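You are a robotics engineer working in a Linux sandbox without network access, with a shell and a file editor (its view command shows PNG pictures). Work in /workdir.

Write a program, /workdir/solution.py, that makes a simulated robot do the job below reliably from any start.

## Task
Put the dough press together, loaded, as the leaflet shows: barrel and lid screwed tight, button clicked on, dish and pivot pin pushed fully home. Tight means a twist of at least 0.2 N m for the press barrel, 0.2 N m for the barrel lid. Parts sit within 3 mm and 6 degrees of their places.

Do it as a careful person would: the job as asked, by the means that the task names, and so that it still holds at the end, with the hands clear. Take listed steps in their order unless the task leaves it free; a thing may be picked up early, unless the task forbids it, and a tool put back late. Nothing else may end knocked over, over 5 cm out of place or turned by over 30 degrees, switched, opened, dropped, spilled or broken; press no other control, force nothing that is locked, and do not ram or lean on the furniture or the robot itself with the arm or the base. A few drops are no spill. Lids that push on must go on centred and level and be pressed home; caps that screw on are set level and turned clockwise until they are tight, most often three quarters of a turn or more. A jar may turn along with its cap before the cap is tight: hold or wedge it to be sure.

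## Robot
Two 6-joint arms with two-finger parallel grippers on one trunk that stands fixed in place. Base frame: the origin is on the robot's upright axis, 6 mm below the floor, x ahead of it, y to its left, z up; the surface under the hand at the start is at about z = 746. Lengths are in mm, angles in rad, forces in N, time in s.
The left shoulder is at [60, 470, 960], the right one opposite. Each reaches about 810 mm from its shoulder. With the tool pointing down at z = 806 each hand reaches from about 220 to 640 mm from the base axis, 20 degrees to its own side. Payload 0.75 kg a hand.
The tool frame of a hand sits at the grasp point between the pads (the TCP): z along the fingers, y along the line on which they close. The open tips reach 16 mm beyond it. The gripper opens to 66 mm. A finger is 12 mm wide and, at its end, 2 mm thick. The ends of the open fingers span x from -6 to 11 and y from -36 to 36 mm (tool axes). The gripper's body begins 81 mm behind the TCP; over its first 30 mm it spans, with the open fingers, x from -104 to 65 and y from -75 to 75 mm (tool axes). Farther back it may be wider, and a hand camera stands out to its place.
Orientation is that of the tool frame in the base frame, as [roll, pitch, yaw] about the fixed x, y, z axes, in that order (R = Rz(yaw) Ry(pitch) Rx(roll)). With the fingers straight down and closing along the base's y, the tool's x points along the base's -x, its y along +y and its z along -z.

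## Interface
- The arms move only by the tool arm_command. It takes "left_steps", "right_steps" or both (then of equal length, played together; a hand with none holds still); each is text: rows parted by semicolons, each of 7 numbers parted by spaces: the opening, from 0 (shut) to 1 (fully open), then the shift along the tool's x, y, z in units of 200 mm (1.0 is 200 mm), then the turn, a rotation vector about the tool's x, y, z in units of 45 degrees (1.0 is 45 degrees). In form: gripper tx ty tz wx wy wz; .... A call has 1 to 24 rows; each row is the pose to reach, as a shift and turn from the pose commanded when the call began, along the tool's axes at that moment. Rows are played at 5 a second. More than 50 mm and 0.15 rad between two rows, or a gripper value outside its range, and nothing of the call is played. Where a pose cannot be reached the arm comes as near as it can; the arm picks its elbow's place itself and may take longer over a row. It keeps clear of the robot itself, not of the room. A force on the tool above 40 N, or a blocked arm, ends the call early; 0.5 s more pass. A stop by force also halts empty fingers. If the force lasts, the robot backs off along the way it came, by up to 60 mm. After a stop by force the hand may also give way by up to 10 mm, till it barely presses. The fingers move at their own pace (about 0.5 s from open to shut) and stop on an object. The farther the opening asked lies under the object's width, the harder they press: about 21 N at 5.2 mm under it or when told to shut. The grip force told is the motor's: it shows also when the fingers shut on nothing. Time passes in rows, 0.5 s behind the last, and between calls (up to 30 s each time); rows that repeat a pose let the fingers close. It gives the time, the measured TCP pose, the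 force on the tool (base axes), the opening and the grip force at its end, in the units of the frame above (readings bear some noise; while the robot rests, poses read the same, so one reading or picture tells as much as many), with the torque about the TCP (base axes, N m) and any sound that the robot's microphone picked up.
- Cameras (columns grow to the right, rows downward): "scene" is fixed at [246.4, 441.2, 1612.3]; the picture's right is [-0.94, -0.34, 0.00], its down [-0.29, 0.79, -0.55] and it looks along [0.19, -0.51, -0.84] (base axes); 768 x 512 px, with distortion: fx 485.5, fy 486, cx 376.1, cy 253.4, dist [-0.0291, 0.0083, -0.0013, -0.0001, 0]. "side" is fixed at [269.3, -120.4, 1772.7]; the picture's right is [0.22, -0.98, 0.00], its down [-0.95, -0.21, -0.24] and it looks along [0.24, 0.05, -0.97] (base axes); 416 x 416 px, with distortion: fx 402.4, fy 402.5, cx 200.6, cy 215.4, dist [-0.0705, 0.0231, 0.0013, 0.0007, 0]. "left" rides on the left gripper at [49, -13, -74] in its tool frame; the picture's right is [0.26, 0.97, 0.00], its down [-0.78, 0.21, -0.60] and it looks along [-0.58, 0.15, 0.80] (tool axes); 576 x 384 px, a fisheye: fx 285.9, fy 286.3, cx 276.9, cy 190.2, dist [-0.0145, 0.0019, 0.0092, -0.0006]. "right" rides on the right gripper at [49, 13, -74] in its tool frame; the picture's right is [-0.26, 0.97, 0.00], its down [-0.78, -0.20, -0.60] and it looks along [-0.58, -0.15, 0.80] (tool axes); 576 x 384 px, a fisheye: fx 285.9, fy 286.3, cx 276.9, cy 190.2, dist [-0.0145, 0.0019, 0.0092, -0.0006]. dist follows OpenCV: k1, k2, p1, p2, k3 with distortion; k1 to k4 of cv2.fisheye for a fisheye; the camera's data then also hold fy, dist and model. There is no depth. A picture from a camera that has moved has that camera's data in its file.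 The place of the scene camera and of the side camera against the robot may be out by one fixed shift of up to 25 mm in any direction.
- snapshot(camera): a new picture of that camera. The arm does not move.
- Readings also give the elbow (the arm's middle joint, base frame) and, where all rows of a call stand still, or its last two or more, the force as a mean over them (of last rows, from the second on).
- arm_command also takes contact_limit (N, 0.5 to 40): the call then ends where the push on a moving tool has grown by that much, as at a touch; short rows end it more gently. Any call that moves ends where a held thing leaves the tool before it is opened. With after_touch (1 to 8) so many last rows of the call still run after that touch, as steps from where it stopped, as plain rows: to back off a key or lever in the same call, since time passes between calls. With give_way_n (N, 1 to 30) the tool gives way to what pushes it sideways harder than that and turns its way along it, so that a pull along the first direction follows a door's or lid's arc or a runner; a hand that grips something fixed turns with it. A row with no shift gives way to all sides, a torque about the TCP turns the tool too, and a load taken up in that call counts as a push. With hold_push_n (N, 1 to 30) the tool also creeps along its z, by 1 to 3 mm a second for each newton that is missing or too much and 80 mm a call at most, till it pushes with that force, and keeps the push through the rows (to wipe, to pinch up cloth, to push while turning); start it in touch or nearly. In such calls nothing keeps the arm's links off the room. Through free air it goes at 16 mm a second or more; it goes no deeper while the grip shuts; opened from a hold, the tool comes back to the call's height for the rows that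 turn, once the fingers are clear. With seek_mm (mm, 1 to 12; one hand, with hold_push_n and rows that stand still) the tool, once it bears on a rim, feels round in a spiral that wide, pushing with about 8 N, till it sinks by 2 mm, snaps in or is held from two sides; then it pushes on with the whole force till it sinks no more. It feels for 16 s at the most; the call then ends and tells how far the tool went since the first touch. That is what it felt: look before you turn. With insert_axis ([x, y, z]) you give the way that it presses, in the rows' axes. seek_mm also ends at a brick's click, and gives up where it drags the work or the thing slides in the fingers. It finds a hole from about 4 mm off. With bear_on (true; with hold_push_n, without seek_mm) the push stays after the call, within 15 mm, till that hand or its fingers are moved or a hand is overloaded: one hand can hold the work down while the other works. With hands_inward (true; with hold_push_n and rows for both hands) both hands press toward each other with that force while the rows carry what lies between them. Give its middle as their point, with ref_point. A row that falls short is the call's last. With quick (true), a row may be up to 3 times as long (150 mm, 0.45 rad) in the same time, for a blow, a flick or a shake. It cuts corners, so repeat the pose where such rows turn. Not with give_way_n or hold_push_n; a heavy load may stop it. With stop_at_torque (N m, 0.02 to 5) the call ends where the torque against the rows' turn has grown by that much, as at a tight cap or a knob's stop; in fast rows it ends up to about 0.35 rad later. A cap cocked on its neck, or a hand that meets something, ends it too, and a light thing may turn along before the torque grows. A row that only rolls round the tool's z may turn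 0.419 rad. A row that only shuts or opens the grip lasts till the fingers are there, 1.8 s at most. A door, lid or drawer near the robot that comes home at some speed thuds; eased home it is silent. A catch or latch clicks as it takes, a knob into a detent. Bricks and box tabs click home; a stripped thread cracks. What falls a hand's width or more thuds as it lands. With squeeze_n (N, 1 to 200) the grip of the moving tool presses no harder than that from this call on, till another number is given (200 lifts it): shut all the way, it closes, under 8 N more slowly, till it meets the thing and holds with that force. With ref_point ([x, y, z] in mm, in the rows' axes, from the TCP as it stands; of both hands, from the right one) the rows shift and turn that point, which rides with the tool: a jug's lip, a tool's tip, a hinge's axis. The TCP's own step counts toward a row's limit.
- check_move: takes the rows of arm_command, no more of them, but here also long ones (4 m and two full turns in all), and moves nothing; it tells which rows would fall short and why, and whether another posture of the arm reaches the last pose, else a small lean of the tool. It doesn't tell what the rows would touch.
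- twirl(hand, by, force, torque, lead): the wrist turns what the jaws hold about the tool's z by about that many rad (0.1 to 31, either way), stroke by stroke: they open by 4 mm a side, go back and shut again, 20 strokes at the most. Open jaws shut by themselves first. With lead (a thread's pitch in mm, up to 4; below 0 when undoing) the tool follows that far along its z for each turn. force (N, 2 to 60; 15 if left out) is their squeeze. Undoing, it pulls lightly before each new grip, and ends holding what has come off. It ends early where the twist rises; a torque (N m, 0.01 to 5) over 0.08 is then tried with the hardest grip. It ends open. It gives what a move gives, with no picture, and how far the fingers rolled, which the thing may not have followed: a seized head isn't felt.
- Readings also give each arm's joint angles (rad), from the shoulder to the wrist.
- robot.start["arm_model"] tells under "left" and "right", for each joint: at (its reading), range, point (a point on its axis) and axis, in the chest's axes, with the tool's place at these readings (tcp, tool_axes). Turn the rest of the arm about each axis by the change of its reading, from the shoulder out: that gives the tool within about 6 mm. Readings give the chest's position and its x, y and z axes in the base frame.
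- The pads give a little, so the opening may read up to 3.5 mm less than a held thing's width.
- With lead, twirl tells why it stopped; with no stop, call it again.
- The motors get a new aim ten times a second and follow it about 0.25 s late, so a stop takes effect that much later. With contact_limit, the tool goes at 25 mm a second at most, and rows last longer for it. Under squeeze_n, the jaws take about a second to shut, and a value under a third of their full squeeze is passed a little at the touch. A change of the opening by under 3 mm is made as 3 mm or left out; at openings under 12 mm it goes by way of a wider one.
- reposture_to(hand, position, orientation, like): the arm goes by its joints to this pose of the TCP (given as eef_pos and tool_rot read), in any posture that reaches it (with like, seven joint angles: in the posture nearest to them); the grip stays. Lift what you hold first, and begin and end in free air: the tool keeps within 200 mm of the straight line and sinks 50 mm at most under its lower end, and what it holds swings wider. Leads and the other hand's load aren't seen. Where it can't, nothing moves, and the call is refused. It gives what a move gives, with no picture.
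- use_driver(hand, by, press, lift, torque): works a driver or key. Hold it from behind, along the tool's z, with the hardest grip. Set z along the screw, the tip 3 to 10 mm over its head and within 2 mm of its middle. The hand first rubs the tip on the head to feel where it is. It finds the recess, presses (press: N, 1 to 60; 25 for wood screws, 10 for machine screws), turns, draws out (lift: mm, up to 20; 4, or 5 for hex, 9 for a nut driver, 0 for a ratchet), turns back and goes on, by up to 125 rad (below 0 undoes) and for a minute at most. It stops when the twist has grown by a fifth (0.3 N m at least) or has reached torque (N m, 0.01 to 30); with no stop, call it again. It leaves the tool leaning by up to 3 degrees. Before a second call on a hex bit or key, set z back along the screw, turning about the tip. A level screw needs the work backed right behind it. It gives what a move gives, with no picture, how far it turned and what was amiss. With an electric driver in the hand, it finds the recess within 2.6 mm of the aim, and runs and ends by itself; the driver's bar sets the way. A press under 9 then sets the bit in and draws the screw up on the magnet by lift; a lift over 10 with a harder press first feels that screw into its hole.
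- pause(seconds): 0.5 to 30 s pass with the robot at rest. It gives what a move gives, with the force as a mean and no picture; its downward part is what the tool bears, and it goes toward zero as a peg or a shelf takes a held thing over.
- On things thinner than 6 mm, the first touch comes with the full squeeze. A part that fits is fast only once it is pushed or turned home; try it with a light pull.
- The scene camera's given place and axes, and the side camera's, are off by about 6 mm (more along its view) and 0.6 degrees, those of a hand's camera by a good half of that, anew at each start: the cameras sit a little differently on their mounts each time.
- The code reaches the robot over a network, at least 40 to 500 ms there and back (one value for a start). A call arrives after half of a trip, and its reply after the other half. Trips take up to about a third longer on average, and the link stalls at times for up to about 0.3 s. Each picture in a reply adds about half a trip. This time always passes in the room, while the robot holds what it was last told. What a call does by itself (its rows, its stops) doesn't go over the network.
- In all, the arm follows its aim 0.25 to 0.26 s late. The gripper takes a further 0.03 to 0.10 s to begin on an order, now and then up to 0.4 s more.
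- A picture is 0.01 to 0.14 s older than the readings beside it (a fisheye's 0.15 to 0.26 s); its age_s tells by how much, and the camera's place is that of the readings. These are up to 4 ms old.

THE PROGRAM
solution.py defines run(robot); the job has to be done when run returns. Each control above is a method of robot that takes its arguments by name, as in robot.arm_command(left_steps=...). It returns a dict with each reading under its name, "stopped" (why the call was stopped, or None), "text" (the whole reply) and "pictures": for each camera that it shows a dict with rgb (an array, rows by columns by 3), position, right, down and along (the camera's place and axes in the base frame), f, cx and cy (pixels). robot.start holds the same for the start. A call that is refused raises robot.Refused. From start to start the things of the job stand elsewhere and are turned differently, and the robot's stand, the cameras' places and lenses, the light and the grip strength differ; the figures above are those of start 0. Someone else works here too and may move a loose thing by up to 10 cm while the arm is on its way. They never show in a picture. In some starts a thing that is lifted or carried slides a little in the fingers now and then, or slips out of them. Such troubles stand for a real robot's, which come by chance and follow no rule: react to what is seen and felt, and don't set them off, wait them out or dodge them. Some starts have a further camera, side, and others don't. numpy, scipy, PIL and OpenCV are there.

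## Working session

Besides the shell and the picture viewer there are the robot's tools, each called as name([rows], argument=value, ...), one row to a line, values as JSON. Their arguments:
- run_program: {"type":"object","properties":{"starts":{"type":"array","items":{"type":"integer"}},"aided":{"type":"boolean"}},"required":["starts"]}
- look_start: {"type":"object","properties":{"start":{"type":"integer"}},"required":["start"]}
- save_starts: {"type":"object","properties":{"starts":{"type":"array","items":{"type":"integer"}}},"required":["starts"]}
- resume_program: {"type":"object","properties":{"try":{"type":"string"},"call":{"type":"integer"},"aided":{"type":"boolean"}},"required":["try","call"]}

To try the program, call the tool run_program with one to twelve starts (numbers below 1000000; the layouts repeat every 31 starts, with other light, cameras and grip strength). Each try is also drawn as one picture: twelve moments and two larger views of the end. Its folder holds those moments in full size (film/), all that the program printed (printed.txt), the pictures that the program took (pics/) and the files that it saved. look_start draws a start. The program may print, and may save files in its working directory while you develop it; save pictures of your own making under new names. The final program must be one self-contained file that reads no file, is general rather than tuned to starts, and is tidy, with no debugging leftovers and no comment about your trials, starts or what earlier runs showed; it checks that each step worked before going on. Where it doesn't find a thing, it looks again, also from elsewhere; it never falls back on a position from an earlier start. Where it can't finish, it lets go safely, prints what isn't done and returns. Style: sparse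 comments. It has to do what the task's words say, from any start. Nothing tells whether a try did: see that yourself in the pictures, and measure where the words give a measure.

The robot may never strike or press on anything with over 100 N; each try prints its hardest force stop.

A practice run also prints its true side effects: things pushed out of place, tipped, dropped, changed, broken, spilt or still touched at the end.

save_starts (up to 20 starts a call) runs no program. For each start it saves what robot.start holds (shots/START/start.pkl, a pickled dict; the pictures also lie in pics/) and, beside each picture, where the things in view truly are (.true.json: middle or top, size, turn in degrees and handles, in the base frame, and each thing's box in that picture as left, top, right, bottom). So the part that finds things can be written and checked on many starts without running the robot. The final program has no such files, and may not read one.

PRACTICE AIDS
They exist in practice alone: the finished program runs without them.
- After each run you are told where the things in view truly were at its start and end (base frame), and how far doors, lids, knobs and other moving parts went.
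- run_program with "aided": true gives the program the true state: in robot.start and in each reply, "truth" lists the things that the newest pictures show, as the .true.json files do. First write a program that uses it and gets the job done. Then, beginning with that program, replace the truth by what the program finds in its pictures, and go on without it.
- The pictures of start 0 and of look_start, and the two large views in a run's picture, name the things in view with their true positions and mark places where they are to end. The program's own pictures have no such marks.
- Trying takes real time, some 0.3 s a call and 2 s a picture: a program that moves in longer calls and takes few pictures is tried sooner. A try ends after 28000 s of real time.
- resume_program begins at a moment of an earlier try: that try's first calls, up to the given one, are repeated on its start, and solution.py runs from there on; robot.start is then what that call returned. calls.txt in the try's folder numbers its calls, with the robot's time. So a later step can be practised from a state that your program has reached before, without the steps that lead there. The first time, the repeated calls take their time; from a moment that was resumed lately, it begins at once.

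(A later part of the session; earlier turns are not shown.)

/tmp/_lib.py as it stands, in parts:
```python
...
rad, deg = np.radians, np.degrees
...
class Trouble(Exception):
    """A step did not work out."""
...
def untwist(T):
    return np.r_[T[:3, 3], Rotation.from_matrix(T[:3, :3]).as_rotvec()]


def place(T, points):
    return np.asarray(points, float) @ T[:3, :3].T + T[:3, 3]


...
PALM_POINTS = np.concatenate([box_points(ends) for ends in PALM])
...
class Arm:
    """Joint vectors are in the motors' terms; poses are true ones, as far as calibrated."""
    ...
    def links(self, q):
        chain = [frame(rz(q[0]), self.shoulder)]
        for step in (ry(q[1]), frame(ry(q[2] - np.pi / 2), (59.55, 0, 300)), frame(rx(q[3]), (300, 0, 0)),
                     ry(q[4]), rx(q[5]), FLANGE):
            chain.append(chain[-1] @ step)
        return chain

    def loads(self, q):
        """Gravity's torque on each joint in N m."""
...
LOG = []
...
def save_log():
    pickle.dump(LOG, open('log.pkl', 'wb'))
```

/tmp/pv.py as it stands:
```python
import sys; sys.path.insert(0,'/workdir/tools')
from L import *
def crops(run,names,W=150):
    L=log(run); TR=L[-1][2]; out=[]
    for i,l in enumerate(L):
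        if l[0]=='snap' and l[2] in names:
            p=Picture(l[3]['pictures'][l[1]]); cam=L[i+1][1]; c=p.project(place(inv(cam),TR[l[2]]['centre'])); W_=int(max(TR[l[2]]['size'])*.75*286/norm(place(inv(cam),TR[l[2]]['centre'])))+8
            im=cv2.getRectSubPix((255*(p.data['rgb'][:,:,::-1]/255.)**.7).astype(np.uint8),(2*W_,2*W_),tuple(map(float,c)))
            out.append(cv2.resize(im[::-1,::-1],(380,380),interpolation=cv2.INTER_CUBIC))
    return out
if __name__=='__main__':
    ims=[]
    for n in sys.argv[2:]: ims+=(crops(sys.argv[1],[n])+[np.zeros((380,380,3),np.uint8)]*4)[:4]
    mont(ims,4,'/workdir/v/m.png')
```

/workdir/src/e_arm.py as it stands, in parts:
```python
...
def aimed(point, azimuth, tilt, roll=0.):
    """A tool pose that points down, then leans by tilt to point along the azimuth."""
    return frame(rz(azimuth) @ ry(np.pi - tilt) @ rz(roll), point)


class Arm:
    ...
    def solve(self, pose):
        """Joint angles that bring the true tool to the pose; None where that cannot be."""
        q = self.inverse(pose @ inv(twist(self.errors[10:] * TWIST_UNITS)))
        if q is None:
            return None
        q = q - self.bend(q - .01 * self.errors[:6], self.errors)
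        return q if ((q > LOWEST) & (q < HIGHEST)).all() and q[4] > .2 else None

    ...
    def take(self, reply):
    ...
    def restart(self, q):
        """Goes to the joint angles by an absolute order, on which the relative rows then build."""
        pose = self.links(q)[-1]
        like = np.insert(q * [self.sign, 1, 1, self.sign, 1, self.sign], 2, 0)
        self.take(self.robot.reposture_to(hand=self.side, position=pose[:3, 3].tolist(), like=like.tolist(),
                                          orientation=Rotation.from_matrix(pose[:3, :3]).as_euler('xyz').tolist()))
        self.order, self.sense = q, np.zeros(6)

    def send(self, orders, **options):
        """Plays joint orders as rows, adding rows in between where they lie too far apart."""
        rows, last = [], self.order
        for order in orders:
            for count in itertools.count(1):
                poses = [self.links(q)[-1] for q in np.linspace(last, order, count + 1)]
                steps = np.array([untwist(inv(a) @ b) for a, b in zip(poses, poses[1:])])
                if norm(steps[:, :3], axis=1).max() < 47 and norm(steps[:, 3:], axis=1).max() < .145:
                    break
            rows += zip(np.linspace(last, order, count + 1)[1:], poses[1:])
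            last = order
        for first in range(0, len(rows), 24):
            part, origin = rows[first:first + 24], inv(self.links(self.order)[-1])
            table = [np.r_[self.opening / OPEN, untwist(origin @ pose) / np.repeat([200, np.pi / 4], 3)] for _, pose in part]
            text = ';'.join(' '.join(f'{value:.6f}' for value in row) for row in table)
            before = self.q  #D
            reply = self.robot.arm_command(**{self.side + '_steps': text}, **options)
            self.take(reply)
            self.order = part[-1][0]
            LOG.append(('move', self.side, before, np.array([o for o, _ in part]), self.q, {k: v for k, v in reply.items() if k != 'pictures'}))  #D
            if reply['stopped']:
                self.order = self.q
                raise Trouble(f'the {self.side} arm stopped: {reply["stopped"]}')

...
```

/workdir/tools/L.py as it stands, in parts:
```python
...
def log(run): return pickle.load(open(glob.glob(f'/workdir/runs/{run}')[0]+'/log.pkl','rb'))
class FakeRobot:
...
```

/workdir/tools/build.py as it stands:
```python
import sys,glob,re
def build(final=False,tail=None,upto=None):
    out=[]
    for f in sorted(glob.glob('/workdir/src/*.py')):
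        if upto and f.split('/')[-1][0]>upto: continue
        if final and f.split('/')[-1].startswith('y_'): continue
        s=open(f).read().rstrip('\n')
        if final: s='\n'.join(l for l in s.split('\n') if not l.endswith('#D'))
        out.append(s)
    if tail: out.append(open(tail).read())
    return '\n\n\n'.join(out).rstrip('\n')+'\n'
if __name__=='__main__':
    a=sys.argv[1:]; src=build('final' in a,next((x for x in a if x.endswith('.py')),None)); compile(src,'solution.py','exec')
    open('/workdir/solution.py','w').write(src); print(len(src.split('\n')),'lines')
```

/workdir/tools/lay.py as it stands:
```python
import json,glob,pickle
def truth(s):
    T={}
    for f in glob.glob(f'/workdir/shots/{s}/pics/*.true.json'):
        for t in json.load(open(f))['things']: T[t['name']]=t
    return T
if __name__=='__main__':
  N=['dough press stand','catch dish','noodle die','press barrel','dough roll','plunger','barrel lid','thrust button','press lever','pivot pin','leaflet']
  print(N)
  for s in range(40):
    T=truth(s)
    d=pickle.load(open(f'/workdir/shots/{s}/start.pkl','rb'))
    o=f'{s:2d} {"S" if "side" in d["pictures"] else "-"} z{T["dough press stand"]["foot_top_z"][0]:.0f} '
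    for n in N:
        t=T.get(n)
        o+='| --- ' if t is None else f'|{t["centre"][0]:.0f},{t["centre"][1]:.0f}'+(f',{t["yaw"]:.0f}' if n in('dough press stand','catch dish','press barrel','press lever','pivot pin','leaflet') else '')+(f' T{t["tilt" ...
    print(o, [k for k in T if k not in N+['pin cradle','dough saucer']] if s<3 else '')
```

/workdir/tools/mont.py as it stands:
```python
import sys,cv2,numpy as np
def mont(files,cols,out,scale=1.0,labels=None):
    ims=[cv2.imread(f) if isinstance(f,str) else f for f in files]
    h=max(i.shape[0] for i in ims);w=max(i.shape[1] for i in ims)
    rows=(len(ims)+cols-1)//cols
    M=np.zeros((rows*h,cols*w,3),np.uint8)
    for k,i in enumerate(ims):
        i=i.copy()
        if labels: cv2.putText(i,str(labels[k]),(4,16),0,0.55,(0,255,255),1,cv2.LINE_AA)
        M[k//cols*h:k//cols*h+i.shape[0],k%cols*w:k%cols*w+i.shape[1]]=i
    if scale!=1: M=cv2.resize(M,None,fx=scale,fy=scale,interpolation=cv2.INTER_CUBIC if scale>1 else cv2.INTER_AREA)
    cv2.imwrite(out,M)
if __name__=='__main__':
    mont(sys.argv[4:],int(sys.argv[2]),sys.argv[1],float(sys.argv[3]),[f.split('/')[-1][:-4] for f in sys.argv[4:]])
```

```bash
cd /workdir; cat > /tmp/a.py <<'E'
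import sys; sys.path.insert(0,'/workdir/tools')
from L import *
R=FakeRobot(0); A={h:Arm(R,h) for h in('left','right')}
for run in ('008_start12','008_start22','008_start6'):
    L=[l for l in log(run) if l[0]=='move']; seen=set()
    for i,l in enumerate(L):
        extra=[x for x in l[5]['text'].split('\n') if not x.startswith(('t:','left_','right_','chest')) and 'allow a turn' not in x]
        if extra:
            a=A[l[1]]; ch=a.links(l[4]); P=place(ch[-1],PALM_POINTS); k=P[:,0].argmin()
            print(run[4:],i,l[1],extra[0].split('can:')[-1][8:90],'q',l[4],'tcp',ch[-1][:3,3].round(),'wrist',ch[3][:3,3].round(),'minx',P[k].round())
E
python3 /tmp/a.py | cut -c1-300 | head -40; python3 /tmp/pv.py 008_start22 'catch dish' 'dough roll' 'press lever' 'pivot pin' 'thrust button'; python3 -c "
import cv2; i=cv2.imread('/workdir/v/m.png'); cv2.imwrite('/workdir/v/m.png',cv2.resize(i,None,fx=.8,fy=.8,interpolation=cv2.INTER_AREA))"
```

```text
start12 10 left row 3: the arm would meet the robot's body; short by 9.0 mm and 0.052 rad) q [-1.54  0.17  2.55  1.77  0.87  2.81] tcp [219. 164. 865.] wrist [ 67. 239. 971.] minx [ 29. 254. 944.]
start12 19 left (row 21: the arm would meet the robot's body; short by 22.0 mm and 0.122 rad) q [-1.51 -0.02  2.44  0.49  0.97 -2.28] tcp [150. 255. 856.] wrist [  75.  218. 1037.] minx [  27.  229. 1042.]
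start12 20 left row 2: the arm would meet the robot's body; short by 4.0 mm and 0.017 rad) q [-1.5  -0.01  2.42  0.47  0.98 -2.16] tcp [151. 252. 857.] wrist [  78.  213. 1038.] minx [  32.  227. 1045.]
start12 21 left row 1: the arm would meet the robot's body; short by 13.0 mm and 0.07 rad) q [-1.51 -0.01  2.42  0.48  0.98 -2.17] tcp [150. 252. 857.] wrist [  77.  213. 1038.] minx [  30.  227. 1045.]
start12 22 left row 1: the arm would meet the robot's body; short by 27.0 mm and 0.122 rad) q [-1.51 -0.01  2.42  0.48  0.98 -2.17] tcp [150. 252. 857.] wrist [  77.  213. 1038.] minx [  30.  227. 1045.]
start12 23 left row 1: the arm would meet the robot's body; short by 8.0 mm and 0.07 rad) q [-1.48 -0.02  2.45  0.5   0.92 -2.19] tcp [156. 253. 852.] wrist [  83.  221. 1035.] minx [  36.  235. 1041.]
start12 27 left row 9: the arm is stretched; short by 24.0 mm and 0.035 rad) q [-0.83  1.04  0.24  0.76  1.91 -0.84] tcp [528. 150. 994.] wrist [ 449.   44. 1144.] minx [ 403.   55. 1155.]
start12 28 left row 1: the arm is stretched; short by 32.0 mm and 0.07 rad) q [-0.83  1.03  0.26  0.76  1.9  -0.85] tcp [528. 151. 996.] wrist [ 449.   45. 1146.] minx [ 403.   57. 1157.]
start12 29 left row 1: the arm is stretched; short by 15.0 mm and 0.105 rad) q [-0.83  1.03  0.26  0.76  1.91 -0.86] tcp [527. 151. 995.] wrist [ 450.   45. 1145.] minx [ 403.   56. 1155.]
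start12 30 left row 1: the arm is stretched; short by 46.0 mm and 0.052 rad) q [-0.83  1.03  0.26  0.76  1.91 -0.86] tcp [527. 151. 995.] wrist [ 450.   45. 1145.] minx [ 403.   56. 1155.]
start12 31 left row 1: the arm is stretched; short by 16.0 mm and 0.105 rad) q [-0.83  1.07  0.21  0.77  1.94 -0.83] tcp [527. 154. 991.] wrist [ 452.   44. 1140.] minx [ 405.   55. 1151.]
start12 32 left (row 10: joint 5 at its end (1 is at the shoulder); short by 6.0 mm and 0.035 rad) q [-0.55  0.75  0.36  0.29  2.13 -1.26] tcp [ 505.  254. 1081.] wrist [ 500.  200. 1273.] minx [ 426.  252. 1187.]
start12 33 left row 2: joint 5 at its end (1 is at the shoulder); short by 22.0 mm and 0.105 rad) q [-0.59  0.82  0.27  0.39  2.14 -1.16] tcp [ 513.  242. 1072.] wrist [ 496.  175. 1259.] minx [ 430.  239. 1175.]
start12 35 left row 2: joint 5 at its end (1 is at the shoulder); short by 9.0 mm and 0.087 rad) q [-0.38  0.33  1.03 -0.3   2.18 -2.97] tcp [ 384.  289. 1109.] wrist [ 477.  305. 1285.] minx [ 331.  346. 1224.]
start12 37 left row 9: joint 5 at its end (1 is at the shoulder); short by 3.0 mm and 0.035 rad) q [-0.89  0.26  1.05  0.21  2.18 -1.74] tcp [ 311.  215. 1127.] wrist [ 329.  140. 1311.] minx [ 240.  202. 1216.]
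start12 38 left (row 13: joint 5 at its end (1 is at the shoulder); short by 12.0 mm and 0.105 rad q [-0.3   0.61  0.3  -0.36  2.13 -2.5 ] tcp [ 492.  273. 1166.] wrist [ 497.  334. 1356.] minx [ 415.  291. 1247.]
start12 39 left row 1: joint 5 at its end (1 is at the shoulder); short by 19.0 mm and 0.122 rad) q [-0.31  0.63  0.26 -0.36  2.13 -2.5 ] tcp [ 494.  270. 1169.] wrist [ 495.  333. 1359.] minx [ 415.  289. 1248.]
start12 41 left row 1: joint 6 at its end (1 is at the shoulder); short by 3.0 mm and 0.052 rad) q [-0.    0.42  1.05 -0.75  1.88 -3.06] tcp [ 490.  339. 1095.] wrist [ 536.  469. 1239.] minx [ 399.  404. 1178.]
start12 43 left row 2: joint 5 at its end (1 is at the shoulder); short by 34.0 mm and 0.14 rad) q [-0.33  0.75  0.3  -0.77  2.14 -1.85] tcp [ 472.  207. 1132.] wrist [ 540.  308. 1290.] minx [ 424.  261. 1221.]
start12 44 left row 3: joint 5 at its end (1 is at the shoulder); short by 9.0 mm and 0.052 rad) q [-0.18  0.8   0.27 -0.78  2.13 -2.08] tcp [ 513.  264. 1117.] wrist [ 569.  375. 1273.] minx [ 464.  341. 1183.]
start12 45 left row 1: joint 5 at its end (1 is at the shoulder); short by 18.0 mm and 0.105 rad) q [-0.19  0.81  0.24 -0.79  2.14 -2.08] tcp [ 513.  261. 1118.] wrist [ 568.  372. 1274.] minx [ 463.  295. 1215.]
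start12 46 left row 1: joint 5 at its end (1 is at the shoulder); short by 38.0 mm and 0.07 rad) q [-0.19  0.82  0.22 -0.79  2.15 -2.08] tcp [ 513.  262. 1115.] wrist [ 570.  372. 1272.] minx [ 463.  296. 1213.]
start12 47 left row 1: joint 5 at its end (1 is at the shoulder); short by 19.0 mm and 0.122 rad) q [-0.19  0.82  0.23 -0.78  2.15 -2.07] tcp [ 513.  263. 1113.] wrist [ 571.  372. 1270.] minx [ 464.  296. 1211.]
start12 51 left (row 10: the arm is stretched; short by 11.0 mm and 0.035 rad) q [ 0.21  1.06  0.28 -1.1   1.78 -0.5 ] tcp [ 647.  415. 1026.] wrist [ 631.  589. 1122.] minx [ 568.  497. 1071.]
start12 52 left row 1: the arm is stretched; short by 36.0 mm and 0.14 rad) q [ 0.21  1.07  0.26 -1.1   1.78 -0.52] tcp [ 648.  416. 1028.] wrist [ 630.  590. 1124.] minx [ 569.  498. 1073.]
start12 66 right row 1: the arm would meet the robot's body; short by 6.0 mm and 0.017 rad) q [ 1.62  0.46  1.81 -0.89  0.89  1.88] tcp [159. -14. 853.] wrist [  41.  -53. 1009.] minx [  -5.  -37. 1004.]
start12 88 right row 3: the arm would meet the robot's body; short by 7.0 mm and 0.017 rad) q [ 1.16  0.24  1.99  0.02  0.84 -0.01] tcp [ 207. -120.  854.] wrist [ 204. -134. 1053.] minx [ 125. -125.  957.]
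start22 18 left (row 19: the arm would meet the robot's body; short by 11.0 mm and 0.087 rad) q [-1.66  0.06  2.4   0.77  0.94 -2.24] tcp [150. 211. 857.] wrist [  37.  205. 1021.] minx [  -2.  233. 1020.]
start22 19 left row 1: the arm would meet the robot's body; short by 3.0 mm and 0.087 rad) q [-1.66  0.06  2.4   0.77  0.94 -2.24] tcp [150. 212. 857.] wrist [  37.  205. 1021.] minx [  -3.  234. 1020.]
start22 79 right row 2: the arm would meet the robot's body; short by 4.0 mm and 0.017 rad) q [ 1.7   0.24  2.21 -0.99  0.91  2.21] tcp [ 147. -124.  856.] wrist [  17. -153. 1005.] minx [ -26. -132.  998.]
start6 13 left row 1: the arm would meet the robot's body; short by 8.0 mm and 0.035 rad) q [-1.58  0.08  2.42  0.82  0.98 -2.37] tcp [180. 230. 856.] wrist [  59.  207. 1014.] minx [  15.  229. 1009.]
start6 84 right row 1: the arm would meet the robot's body; short by 8.0 mm and 0.017 rad) q [ 1.6   0.21  2.21 -0.9   0.91  2.29] tcp [ 174. -140.  858.] wrist [  50. -151. 1015.] minx [  12. -180. 1008.]
```

View /workdir/v/m.png

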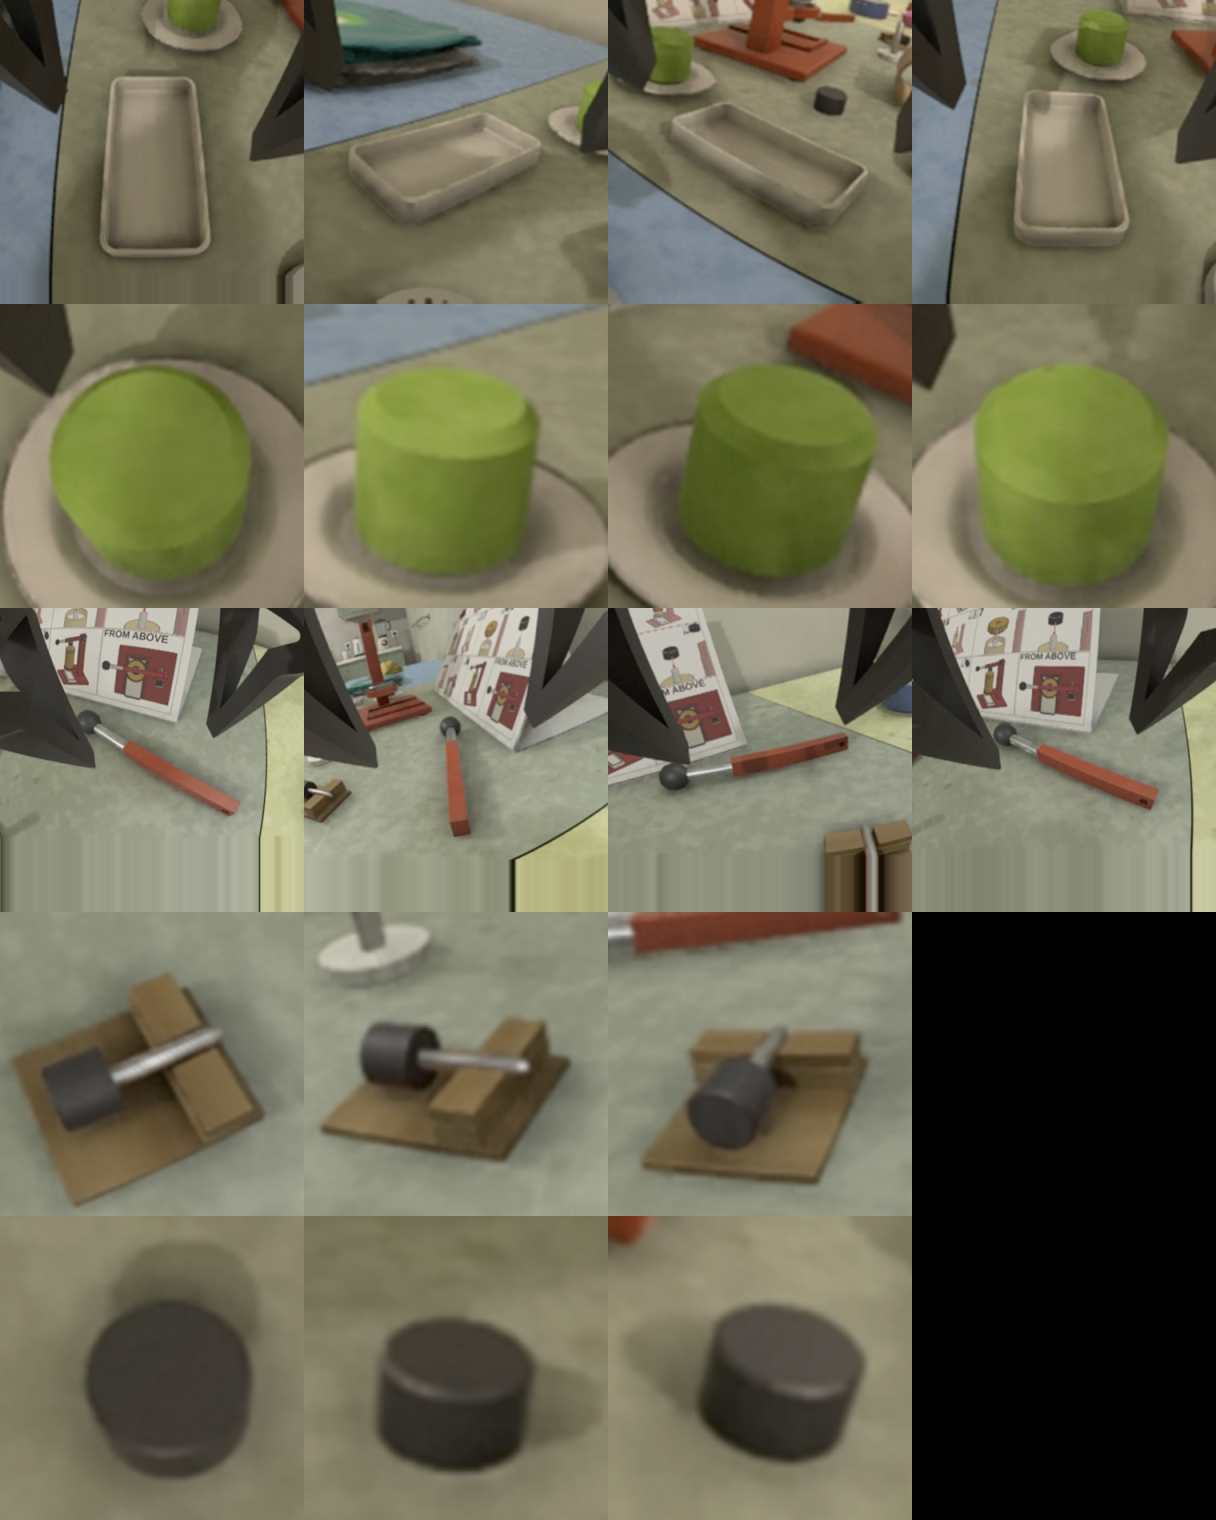

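```bash
cd /workdir; python3 - <<'E'
s=open('src/e_arm.py').read()
s=s.replace("""            if reply['stopped']:
                self.order = self.q
                raise Trouble(f'the {self.side} arm stopped: {reply["stopped"]}')""","""            if reply['stopped'] or 'out of reach' in reply['text']:
                self.order = self.q
                raise Trouble(f'the {self.side} arm stopped: {reply["stopped"] or "out of reach"}')""")
open('src/e_arm.py','w').write(s)
E
cat > dev/t_id.py <<'E'
def run(robot):
    arms=[Arm(robot,s) for s in('left','right')]; rng=np.random.default_rng(int(robot.start['left_eef_pos'][0]*10))
    park={a:a.solve(aimed((300,-a.sign*420,1080),0,0)) for a in arms}
    for a in arms: a.restart(park[a])
    def check(a,Ts):
        I=inv(a.links(a.order)[-1]); rows=';'.join(' '.join('%.5f'%v for v in np.r_[1,untwist(I@T)/np.repeat([200,np.pi/4],3)]) for T in Ts)
        return robot.check_move(**{a.side+'_steps':rows})['text'].replace('\n',' | ')
    for a in arms:
        s=-a.sign
        for x,y in((150,0),(180,0),(200,0),(220,0),(240,0),(260,0),(200,150),(230,150),(260,150),(200,280),(230,280),(260,280),(230,400),(260,400),(290,400),(260,500)):
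            print(a.side,x,y*s,check(a,[aimed((x,y*s,1000),0,0),aimed((x,y*s,750),0,0)])[:200])
        for y in(0,100,200,300,400):
          for z,tilt,roll in((750,0,0),(750,0,90),(750,-20,0),(750,30,0),(800,0,0)):
            print(a.side,'lateral',y*s,z,tilt,roll,check(a,[aimed((400,y*s,z),0,rad(tilt),rad(roll)),aimed((120,y*s,z),0,rad(tilt),rad(roll))])[:200])
    for a in arms:
        for r,z,tilt in((350,1000,0),(450,900,0),(540,900,0),(600,900,25),(700,880,45),(450,1020,20),(600,1020,30),(400,900,40),(520,1000,0)):
            az=-a.sign*rng.uniform(.3,.5); q=a.solve(aimed((60+r*np.cos(az),-a.sign*470+r*np.sin(az),z),az+rng.uniform(-.6,.6),rad(tilt),rng.uniform(-1.2,1.2)))
            if q is None: continue
            a.send([q]); sg=rng.choice([-1,1],6)
            def ramp(d,n,tag):
                o=a.order; a.send(list(np.linspace(o,o+d*sg,n+1)[1:])); q0=a.q; a.take(robot.pause(seconds=1)); LOG.append(('id',a.side,tag,np.sign(d)*sg,a.order,q0,a.q,a.force,a.moment))
            ramp(.07,7,'ramp')
            for k in range(3): ramp(.003,1,'step')
            ramp(-.12,4,'fast'); ramp(-.015,3,'slow')
            for k in range(2): ramp(-.002,1,'step')
            ramp(.06,1,'jump')
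        a.send([park[a]])
    save_log()
E
python3 tools/build.py dev/t_id.py
```

```text
723 lines
```

run_program(starts=[9,2,13], aided=true)

```text
start 9: the program ran to its end; ended at 558 s after 428 calls; force stops 0; side effects: none; picture: runs/009_start9/film.png
truly, at the start (base frame, mm): dough press stand middle [381.0, 22.0, 851.0], turned 172.0 degrees; catch dish middle [409.0, 331.0, 757.0], turned -169.0 degrees; noodle die middle [599.0, 169.0, 755.0], turned 66.0 degrees; dough roll middle [591.0, 318.0, 773.0], turned -84.0 degrees; plunger middle [356.0, 188.0, 777.0], turned -16.0 degrees; press lever middle [595.0, -128.0, 759.0], turned -120.0 degrees; pivot pin middle [478.0, -204.0, 762.0], turned -111.0 degrees; press barrel middle [633.0, 43.0, 777.0], turned 106.0 degrees; barrel lid middle [328.0, -188.0, 758.0], turned -174.0 degrees; thrust button middle [439.0, 185.0, 756.0], turned -92.0 degrees; pin cradle middle [475.0, -204.0, 756.0], turned -110.0 degrees
truly, at the end (base frame, mm): dough press stand middle [381.0, 22.0, 851.0], turned 172.0 degrees; catch dish middle [409.0, 331.0, 757.0], turned -169.0 degrees; noodle die middle [599.0, 169.0, 755.0], turned 66.0 degrees; dough roll middle [591.0, 318.0, 773.0], turned -84.0 degrees; plunger middle [356.0, 188.0, 777.0], turned -16.0 degrees; press lever middle [595.0, -128.0, 759.0], turned -120.0 degrees; pivot pin middle [478.0, -204.0, 762.0], turned -111.0 degrees; press barrel middle [633.0, 43.0, 777.0], turned 106.0 degrees; barrel lid middle [328.0, -188.0, 758.0], turned -174.0 degrees; thrust button middle [439.0, 185.0, 756.0], turned -92.0 degrees; pink tray middle [408.0, -512.0, 763.0], turned -89.0 degrees; folded teal t-shirt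 middle [484.0, 580.0, 778.0]; folded grey t-shirt middle [478.0, 574.0, 758.0]; pin cradle middle [475.0, -204.0, 756.0], turned -110.0 degrees; blue tiffin tin middle [604.0, -413.0, 769.0], turned 1.0 degrees; dough saucer middle [591.0, 318.0, 755.0], turned -84.0 degrees
r posture reaches the last pose from here)
right lateral -200 750 -20 0 right hand would fall short: row 2 (row 2: the arm would meet the robot's body; short by 87.0 mm and 0.0 rad; no clear posture reaches the last pose from here)
right lateral -200 750 30 0 right hand would fall short: row 2 (row 2: the arm would meet the robot's body; short by 156.0 mm and 0.0 rad; no clear posture reaches the last pose from here)
right lateral -200 800 0 0 right hand would fall short: row 2 (row 2: the arm would meet the robot's body; short by 77.0 mm and 0.0 rad; no clear posture reaches the last pose from here)
right lateral -300 750 0 0 right hand would fall short: row 2 (row 2: the arm would meet the robot's body; short by 124.0 mm and 0.0 rad; no clear posture reaches the last pose from here)
right lateral -300 750 0 90 right hand would fall short: row 2 (row 2: the arm would meet the robot's body; short by 133.0 mm and 0.0 rad; no clear posture reaches the last pose from here)
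right lateral -300 750 -20 0 right hand would fall short: row 2 (row 2: the arm would meet the robot's body; short by 86.0 mm and 0.0 rad; no clear posture reaches the last pose from here)
right lateral -300 750 30 0 right hand would fall short: row 2 (row 2: the arm would meet the robot's body; short by 156.0 mm and 0.0 rad; no clear posture reaches the last pose from here)
right lateral -300 800 0 0 right hand would fall short: row 2 (row 2: the arm would meet the robot's body; short by 77.0 mm and 0.0 rad; no clear posture reaches the last pose from here)
right lateral -400 750 0 0 right hand would fall short: row 2 (row 2: the arm would meet the robot's body; short by 124.0 mm and 0.0 rad; no clear posture reaches the last pose from here)
right lateral -400 750 0 90 right hand would fall short: row 2 (row 2: the arm would meet the robot's body; short by 133.0 mm and 0.0 rad; no clear posture reaches the last pose from here)
right lateral -400 750 -20 0 right hand would fall short: row 2 (row 2: the arm would meet the robot's body; short by 87.0 mm and 0.0 rad; no clear posture reaches the last pose from here)
right lateral -400 750 30 0 right hand would fall short: row 2 (row 2: joint 6 at its end (1 is at the shoulder); short by 199.0 mm and 0.017 rad; no clear posture reaches the last pose from here)
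right lateral -400 800 0 0 right hand would fall short: row 2 (row 2: the arm would meet the robot's body; short by 82.0 mm and 0.0 rad; no clear posture reaches the last pose from here)

start 2: the program ran to its end; ended at 554 s after 428 calls; force stops 0; side effects: none; picture: runs/009_start2/film.png
truly, at the start (base frame, mm): dough press stand middle [506.0, 50.0, 850.0], turned -79.0 degrees; catch dish middle [509.0, 222.0, 756.0], turned -85.0 degrees; noodle die middle [361.0, 18.0, 755.0], turned -51.0 degrees; dough roll middle [627.0, 330.0, 772.0], turned -107.0 degrees; plunger middle [425.0, -95.0, 776.0], turned -1.0 degrees; press lever middle [646.0, -95.0, 759.0], turned -97.0 degrees; pivot pin middle [559.0, -219.0, 761.0], turned -120.0 degrees; press barrel middle [668.0, 106.0, 776.0], turned 60.0 degrees; barrel lid middle [357.0, -194.0, 757.0], turned 122.0 degrees; thrust button middle [361.0, 188.0, 756.0], turned 142.0 degrees; pin cradle middle [556.0, -219.0, 755.0], turned -119.0 degrees; pink tray middle [422.0, -498.0, 762.0], turned -93.0 degrees
truly, at the end (base frame, mm): dough press stand middle [506.0, 50.0, 850.0], turned -79.0 degrees; catch dish middle [509.0, 222.0, 756.0], turned -85.0 degrees; noodle die middle [361.0, 18.0, 755.0], turned -51.0 degrees; dough roll middle [627.0, 330.0, 772.0], turned -107.0 degrees; plunger middle [425.0, -95.0, 776.0], turned -1.0 degrees; press lever middle [646.0, -95.0, 759.0], turned -97.0 degrees; pivot pin middle [559.0, -219.0, 761.0], turned -120.0 degrees; press barrel middle [668.0, 106.0, 776.0], turned 60.0 degrees; barrel lid middle [357.0, -194.0, 757.0], turned 122.0 degrees; thrust button middle [361.0, 188.0, 756.0], turned 142.0 degrees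; pink tray middle [422.0, -498.0, 762.0], turned -93.0 degrees; folded teal t-shirt middle [575.0, 586.0, 777.0]; folded grey t-shirt middle [569.0, 580.0, 757.0]
r posture reaches the last pose from here)
right lateral -200 750 -20 0 right hand would fall short: row 2 (row 2: the arm would meet the robot's body; short by 87.0 mm and 0.0 rad; no clear posture reaches the last pose from here)
right lateral -200 750 30 0 right hand would fall short: row 2 (row 2: the arm would meet the robot's body; short by 156.0 mm and 0.0 rad; no clear posture reaches the last pose from here)
right lateral -200 800 0 0 right hand would fall short: row 2 (row 2: the arm would meet the robot's body; short by 77.0 mm and 0.0 rad; no clear posture reaches the last pose from here)
right lateral -300 750 0 0 right hand would fall short: row 2 (row 2: the arm would meet the robot's body; short by 124.0 mm and 0.0 rad; no clear posture reaches the last pose from here)
right lateral -300 750 0 90 right hand would fall short: row 2 (row 2: the arm would meet the robot's body; short by 133.0 mm and 0.0 rad; no clear posture reaches the last pose from here)
right lateral -300 750 -20 0 right hand would fall short: row 2 (row 2: the arm would meet the robot's body; short by 86.0 mm and 0.0 rad; no clear posture reaches the last pose from here)
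right lateral -300 750 30 0 right hand would fall short: row 2 (row 2: the arm would meet the robot's body; short by 156.0 mm and 0.0 rad; no clear posture reaches the last pose from here)
right lateral -300 800 0 0 right hand would fall short: row 2 (row 2: the arm would meet the robot's body; short by 77.0 mm and 0.0 rad; no clear posture reaches the last pose from here)
right lateral -400 750 0 0 right hand would fall short: row 2 (row 2: the arm would meet the robot's body; short by 124.0 mm and 0.0 rad; no clear posture reaches the last pose from here)
right lateral -400 750 0 90 right hand would fall short: row 2 (row 2: the arm would meet the robot's body; short by 135.0 mm and 0.0 rad; no clear posture reaches the last pose from here)
right lateral -400 750 -20 0 right hand would fall short: row 2 (row 2: the arm would meet the robot's body; short by 87.0 mm and 0.0 rad; no clear posture reaches the last pose from here)
right lateral -400 750 30 0 right hand would fall short: row 2 (row 2: joint 6 at its end (1 is at the shoulder); short by 199.0 mm and 0.017 rad; no clear posture reaches the last pose from here)
right lateral -400 800 0 0 right hand would fall short: row 2 (row 2: the arm would meet the robot's body; short by 82.0 mm and 0.0 rad; no clear posture reaches the last pose from here)

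start 13: the program ran to its end; ended at 511 s after 409 calls; force stops 0; side effects: none; picture: runs/009_start13/film.png
truly, at the start (base frame, mm): dough press stand middle [548.0, -45.0, 852.0], turned -103.0 degrees; catch dish middle [423.0, 121.0, 757.0], turned -5.0 degrees; noodle die middle [336.0, 7.0, 756.0], turned -132.0 degrees; dough roll middle [603.0, 216.0, 774.0], turned -116.0 degrees; plunger middle [367.0, -90.0, 777.0], turned -65.0 degrees; press lever middle [677.0, -274.0, 760.0], turned -92.0 degrees; pivot pin middle [539.0, -270.0, 763.0], turned -129.0 degrees; press barrel middle [691.0, -68.0, 778.0], turned -144.0 degrees; barrel lid middle [383.0, -186.0, 759.0], turned -18.0 degrees; thrust button middle [490.0, -175.0, 757.0], turned -102.0 degrees; pin cradle middle [536.0, -270.0, 757.0], turned -127.0 degrees
truly, at the end (base frame, mm): dough press stand middle [548.0, -45.0, 852.0], turned -103.0 degrees; catch dish middle [423.0, 121.0, 757.0], turned -5.0 degrees; noodle die middle [336.0, 7.0, 756.0], turned -132.0 degrees; dough roll middle [603.0, 216.0, 774.0], turned -116.0 degrees; plunger middle [367.0, -90.0, 777.0], turned -65.0 degrees; press lever middle [677.0, -274.0, 760.0], turned -92.0 degrees; pivot pin middle [539.0, -270.0, 763.0], turned -129.0 degrees; press barrel middle [691.0, -68.0, 778.0], turned -144.0 degrees; barrel lid middle [383.0, -186.0, 759.0], turned -18.0 degrees; thrust button middle [490.0, -175.0, 757.0], turned -102.0 degrees; pink tray middle [368.0, -599.0, 764.0], turned -96.0 degrees; folded teal t-shirt middle [581.0, 475.0, 779.0]; folded grey t-shirt middle [575.0, 469.0, 759.0]; pin cradle middle [536.0, -270.0, 757.0], turned -127.0 degrees; blue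 tiffin tin middle [575.0, -525.0, 770.0], turned -6.0 degrees
r posture reaches the last pose from here)
right lateral -200 750 -20 0 right hand would fall short: row 2 (row 2: the arm would meet the robot's body; short by 87.0 mm and 0.0 rad; no clear posture reaches the last pose from here)
right lateral -200 750 30 0 right hand would fall short: row 2 (row 2: the arm would meet the robot's body; short by 156.0 mm and 0.0 rad; no clear posture reaches the last pose from here)
right lateral -200 800 0 0 right hand would fall short: row 2 (row 2: the arm would meet the robot's body; short by 77.0 mm and 0.0 rad; no clear posture reaches the last pose from here)
right lateral -300 750 0 0 right hand would fall short: row 2 (row 2: the arm would meet the robot's body; short by 124.0 mm and 0.0 rad; no clear posture reaches the last pose from here)
right lateral -300 750 0 90 right hand would fall short: row 2 (row 2: the arm would meet the robot's body; short by 134.0 mm and 0.0 rad; no clear posture reaches the last pose from here)
right lateral -300 750 -20 0 right hand would fall short: row 2 (row 2: the arm would meet the robot's body; short by 86.0 mm and 0.0 rad; no clear posture reaches the last pose from here)
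right lateral -300 750 30 0 right hand would fall short: row 2 (row 2: the arm would meet the robot's body; short by 156.0 mm and 0.0 rad; no clear posture reaches the last pose from here)
right lateral -300 800 0 0 right hand would fall short: row 2 (row 2: the arm would meet the robot's body; short by 77.0 mm and 0.0 rad; no clear posture reaches the last pose from here)
right lateral -400 750 0 0 right hand would fall short: row 2 (row 2: the arm would meet the robot's body; short by 124.0 mm and 0.0 rad; no clear posture reaches the last pose from here)
right lateral -400 750 0 90 right hand would fall short: row 2 (row 2: the arm would meet the robot's body; short by 134.0 mm and 0.0 rad; no clear posture reaches the last pose from here)
right lateral -400 750 -20 0 right hand would fall short: row 2 (row 2: the arm would meet the robot's body; short by 86.0 mm and 0.0 rad; no clear posture reaches the last pose from here)
right lateral -400 750 30 0 right hand would fall short: row 2 (row 2: joint 6 at its end (1 is at the shoulder); short by 199.0 mm and 0.017 rad; no clear posture reaches the last pose from here)
right lateral -400 800 0 0 right hand would fall short: row 2 (row 2: the arm would meet the robot's body; short by 82.0 mm and 0.0 rad; no clear posture reaches the last pose from here)
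```

```bash
cd /workdir; grep '^left' runs/009_start9/printed.txt | sed -E 's/left hand would fall short: row . \(row .: //; s/ and 0.0 rad.*//; s/the arm would meet the robot.s body; short by//; s/^left//' | cut -c1-60 | paste - - - - -; cat > /tmp/fr.py <<'E'
import sys; sys.path.insert(0,'/workdir/tools')
from L import *
R=FakeRobot(0)
for run in sys.argv[1:]:
    L=[l for l in log(run) if l[0]=='id']
    for h in('left','right'):
        a=Arm(R,h); D=[l for l in L if l[1]==h]; tag=np.array([l[2] for l in D]); s,o,q0,q1=(np.array([l[i] for l in D]) for i in(3,4,5,6)); g=np.array([a.loads(q) for q in q1]); e=(o-q1)*1e3
        print(run,h,len(D))
        for j in range(6):
            A=np.c_[s[:,j],s[:,j]*abs(g[:,j]),g[:,j],np.ones(len(g))]; m=np.isin(tag,('ramp','slow'))
            c=np.linalg.solve(A[m].T@A[m]+1e-3*np.eye(4),A[m].T@e[m,j]); res=(e[:,j]-A@c)*s[:,j]
            print('  j',j+1,'lag',c,' '.join(f'{t} {res[tag==t].mean():.1f}±{res[tag==t].std():.1f}' for t in('ramp','slow','step','fast','jump')),'creep',' '.join('%.1f'%(((q1-q0)*s)[tag==t,j].mean()*1e3) for t in('ramp','slow','step','jump')))
E
python3 /tmp/fr.py 009_start9 009_start2 009_start13
```

```text
 150 0  101.0 mm	 180 0  104.0 mm	 200 0  44.0 mm	 220 0  15.0 mm	 240 0  6.0 mm
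 260 0 every row is in reach	 200 150  46.0 mm	 230 150  18.0 mm	 260 150 every row is in reach	 200 280  47.0 mm
 230 280  18.0 mm	 260 280 every row is in reach	 230 400  17.0 mm	 260 400 every row is in reach	 290 400 every row is in reach
 260 500 every row is in reach	 lateral 0 750 0 0  123.0 mm	 lateral 0 750 0 90  133.0 mm	 lateral 0 750 -20 0 left hand would fall short: row 1, 2 (r	 lateral 0 750 30 0  158.0 mm
 lateral 0 800 0 0  75.0 mm	 lateral 100 750 0 0  125.0 mm	 lateral 100 750 0 90  133.0 mm	 lateral 100 750 -20 0  77.0 mm	 lateral 100 750 30 0  156.0 mm
 lateral 100 800 0 0  78.0 mm	 lateral 200 750 0 0  124.0 mm	 lateral 200 750 0 90  133.0 mm	 lateral 200 750 -20 0  87.0 mm	 lateral 200 750 30 0  156.0 mm
 lateral 200 800 0 0  77.0 mm	 lateral 300 750 0 0  124.0 mm	 lateral 300 750 0 90  133.0 mm	 lateral 300 750 -20 0  86.0 mm	 lateral 300 750 30 0  156.0 mm
 lateral 300 800 0 0  77.0 mm	 lateral 400 750 0 0  124.0 mm	 lateral 400 750 0 90  133.0 mm	 lateral 400 750 -20 0  87.0 mm	 lateral 400 750 30 0 joint 6 at its end (1 is at the should
 lateral 400 800 0 0  83.0 mm				
009_start9 left 81
  j 1 lag [2.09 0.   0.   0.62] ramp -0.5±1.6 slow 0.5±0.9 step 0.3±1.6 fast 1.2±2.5 jump -0.7±1.9 creep 0.3 1.0 0.1 0.8
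  j 2 lag [ 6.38  1.38 -2.2  -3.75] ramp 0.8±2.9 slow -0.8±3.0 step -0.0±2.7 fast 0.3±5.2 jump 0.6±2.5 creep 0.5 0.8 0.2 1.1
  j 3 lag [15.   -1.79 -3.6   7.32] ramp 0.2±4.3 slow -0.2±4.3 step -1.4±4.7 fast 1.8±10.1 jump -0.4±4.3 creep 1.1 0.1 0.2 2.8
  j 4 lag [  4.57 -10.77  -3.72  -1.04] ramp 0.2±2.3 slow -0.2±3.3 step -0.5±6.6 fast -2.9±11.1 jump 0.1±5.0 creep 0.2 0.1 0.2 2.8
  j 5 lag [  5.35 -17.2   -5.07   0.35] ramp -0.7±3.7 slow 0.7±2.6 step 0.2±2.8 fast 0.8±7.6 jump 2.1±3.2 creep 0.7 1.1 0.2 1.5
  j 6 lag [  2.63 -43.19 -40.46   1.16] ramp 0.8±3.4 slow -0.8±4.2 step -0.1±6.1 fast 4.2±9.4 jump -4.0±5.6 creep 0.5 1.4 0.0 0.4
009_start9 right 81
  j 1 lag [ 2.21  0.    0.   -0.5 ] ramp -0.4±1.2 slow 0.4±1.0 step 0.1±1.5 fast 0.5±1.7 jump -1.9±3.5 creep 0.5 0.3 0.2 1.0
  j 2 lag [ 8.12  1.25 -2.95  0.33] ramp -0.7±3.4 slow 0.7±4.7 step -1.2±2.5 fast 0.5±3.5 jump -0.9±4.0 creep 0.3 0.1 0.5 1.6
  j 3 lag [12.23 -1.4  -4.56 16.59] ramp 3.6±4.3 slow -3.6±6.4 step -0.3±5.6 fast 1.4±4.9 jump 2.0±8.7 creep 0.6 1.2 0.1 2.0
  j 4 lag [  7.09 -48.2  -40.19   4.78] ramp -1.9±5.1 slow 1.9±14.0 step -1.9±7.1 fast -2.0±6.7 jump 1.3±9.7 creep 0.8 0.1 0.8 1.7
  j 5 lag [ 1.94  3.26 -2.53 -2.26] ramp -0.2±4.1 slow 0.2±4.4 step 0.0±3.5 fast 1.2±1.8 jump 1.2±4.0 creep 0.8 1.3 0.8 1.1
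  j 6 lag [   6.12 -108.72 -124.15   -4.57] ramp -3.7±6.8 slow 3.7±12.1 step -1.4±7.2 fast -1.2±6.5 jump 2.9±8.8 creep 0.5 0.0 1.5 0.9
009_start2 left 81
  j 1 lag [2.77 0.   0.   0.13] ramp -0.6±1.4 slow 0.6±1.8 step -0.2±1.6 fast 0.6±3.3 jump -1.0±2.6 creep 0.3 0.8 0.0 0.7
  j 2 lag [ 8.11  1.35 -2.76  0.29] ramp 1.3±2.1 slow -1.3±3.0 step -0.0±2.4 fast -1.1±5.3 jump 0.6±1.8 creep 0.3 0.9 0.4 1.0
  j 3 lag [ -8.36   3.42   2.58 -15.71] ramp -0.9±4.2 slow 0.9±4.9 step -3.6±5.5 fast 2.6±9.4 jump -2.0±6.1 creep 1.1 1.1 0.5 0.4
  j 4 lag [  3.4   -2.37 -30.9   -1.34] ramp -2.7±3.8 slow 2.7±9.8 step -0.7±6.0 fast 4.5±12.4 jump -3.6±8.3 creep 1.1 0.6 0.3 0.7
  j 5 lag [ 1.69 13.91 -6.32 -0.79] ramp 1.7±2.9 slow -1.7±3.6 step -0.2±4.7 fast 1.8±5.5 jump 0.1±2.2 creep 1.8 1.6 0.3 1.2
  j 6 lag [  3.7   78.06 166.38   0.73] ramp -0.7±2.6 slow 0.7±9.6 step -1.1±5.9 fast 2.5±13.4 jump -3.6±9.3 creep 0.1 2.8 0.3 0.2
009_start2 right 81
  j 1 lag [ 0.95  0.    0.   -1.24] ramp 0.1±1.4 slow -0.1±2.2 step -0.2±1.9 fast 1.0±1.5 jump 0.5±1.6 creep 0.5 0.3 0.4 0.7
  j 2 lag [ 7.73  1.4  -2.45 -3.14] ramp 0.1±3.1 slow -0.1±2.3 step 0.5±2.7 fast 1.8±4.9 jump 1.9±1.9 creep 0.8 0.4 0.4 1.6
  j 3 lag [-11.19   4.1    1.71 -13.83] ramp 0.7±4.7 slow -0.7±4.5 step -1.1±5.0 fast -3.2±6.7 jump -1.3±6.9 creep 2.0 0.7 0.5 3.1
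  j 4 lag [ 3.07  0.09 -3.46  3.26] ramp -1.4±4.5 slow 1.4±4.2 step -0.4±5.5 fast -2.5±5.7 jump 0.0±5.1 creep 1.7 0.3 0.7 2.5
  j 5 lag [  2.73  13.12 -14.69   0.82] ramp -1.4±3.6 slow 1.4±2.3 step -0.4±4.4 fast -2.5±3.9 jump -3.3±4.1 creep 0.6 0.5 0.3 2.1
  j 6 lag [  2.78 -97.89 120.05  -2.05] ramp 3.3±2.9 slow -3.3±4.8 step 0.8±5.0 fast 1.4±6.4 jump -0.2±6.8 creep -0.9 0.0 0.3 -0.1
009_start13 left 72
  j 1 lag [ 2.13  0.    0.   -0.62] ramp 0.4±1.2 slow -0.4±1.4 step -0.5±1.4 fast -0.8±1.2 jump -0.1±1.4 creep 0.8 0.1 0.2 0.5
  j 2 lag [ 4.84  1.71 -2.52 -1.71] ramp 0.5±2.2 slow -0.5±1.9 step -0.9±2.4 fast -1.2±2.5 jump -0.8±3.2 creep 0.2 0.1 0.2 0.9
  j 3 lag [-4.81  2.21 -2.99  8.18] ramp -0.5±4.8 slow 0.5±2.8 step -1.5±3.5 fast -2.7±3.7 jump 0.3±6.7 creep 1.0 0.3 0.4 3.6
  j 4 lag [ 2.2   9.68 -5.01  0.18] ramp -0.3±3.4 slow 0.3±2.3 step -1.0±3.3 fast -1.0±2.0 jump -0.9±3.1 creep 1.1 0.1 0.3 1.6
  j 5 lag [  1.71  -1.61 -13.06  -0.7 ] ramp -0.6±3.6 slow 0.6±2.5 step -1.0±3.5 fast 2.8±5.0 jump -0.7±4.0 creep 0.4 0.2 0.4 2.2
  j 6 lag [  2.45 -67.66 -76.46  -1.4 ] ramp 0.1±3.6 slow -0.1±2.4 step -0.4±2.9 fast -1.2±1.7 jump 0.8±2.4 creep 0.5 0.8 -0.2 -0.0
009_start13 right 81
  j 1 lag [ 3.03  0.    0.   -0.81] ramp -0.6±1.4 slow 0.6±2.3 step -1.0±1.6 fast -0.9±2.2 jump -0.5±1.1 creep 0.2 0.3 0.3 0.7
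  j 2 lag [ 7.7   1.27 -2.53 -1.75] ramp -0.0±1.9 slow 0.0±1.5 step -0.5±2.1 fast -1.6±1.5 jump 1.0±1.9 creep 0.8 0.4 0.7 1.7
  j 3 lag [28.37 -4.5  -0.95 -2.05] ramp 0.8±4.3 slow -0.8±3.5 step -1.8±3.7 fast -1.7±4.7 jump 1.3±4.1 creep 1.4 0.7 0.9 1.7
  j 4 lag [ 6.18 -8.99 20.2  -1.5 ] ramp 1.0±6.9 slow -1.0±3.9 step -2.4±5.7 fast -1.0±5.1 jump -6.3±9.0 creep -0.2 0.3 0.5 2.2
  j 5 lag [ 4.55 -5.19 -3.88 -0.79] ramp -1.2±4.0 slow 1.2±3.0 step -0.9±3.5 fast 1.3±3.4 jump 0.8±3.8 creep 1.3 0.3 0.5 1.2
  j 6 lag [  4.91 -47.61 -23.71  -1.44] ramp 0.1±7.7 slow -0.1±2.5 step -2.1±5.2 fast -0.2±5.4 jump -4.4±8.0 creep 0.8 0.6 0.5 2.5
```

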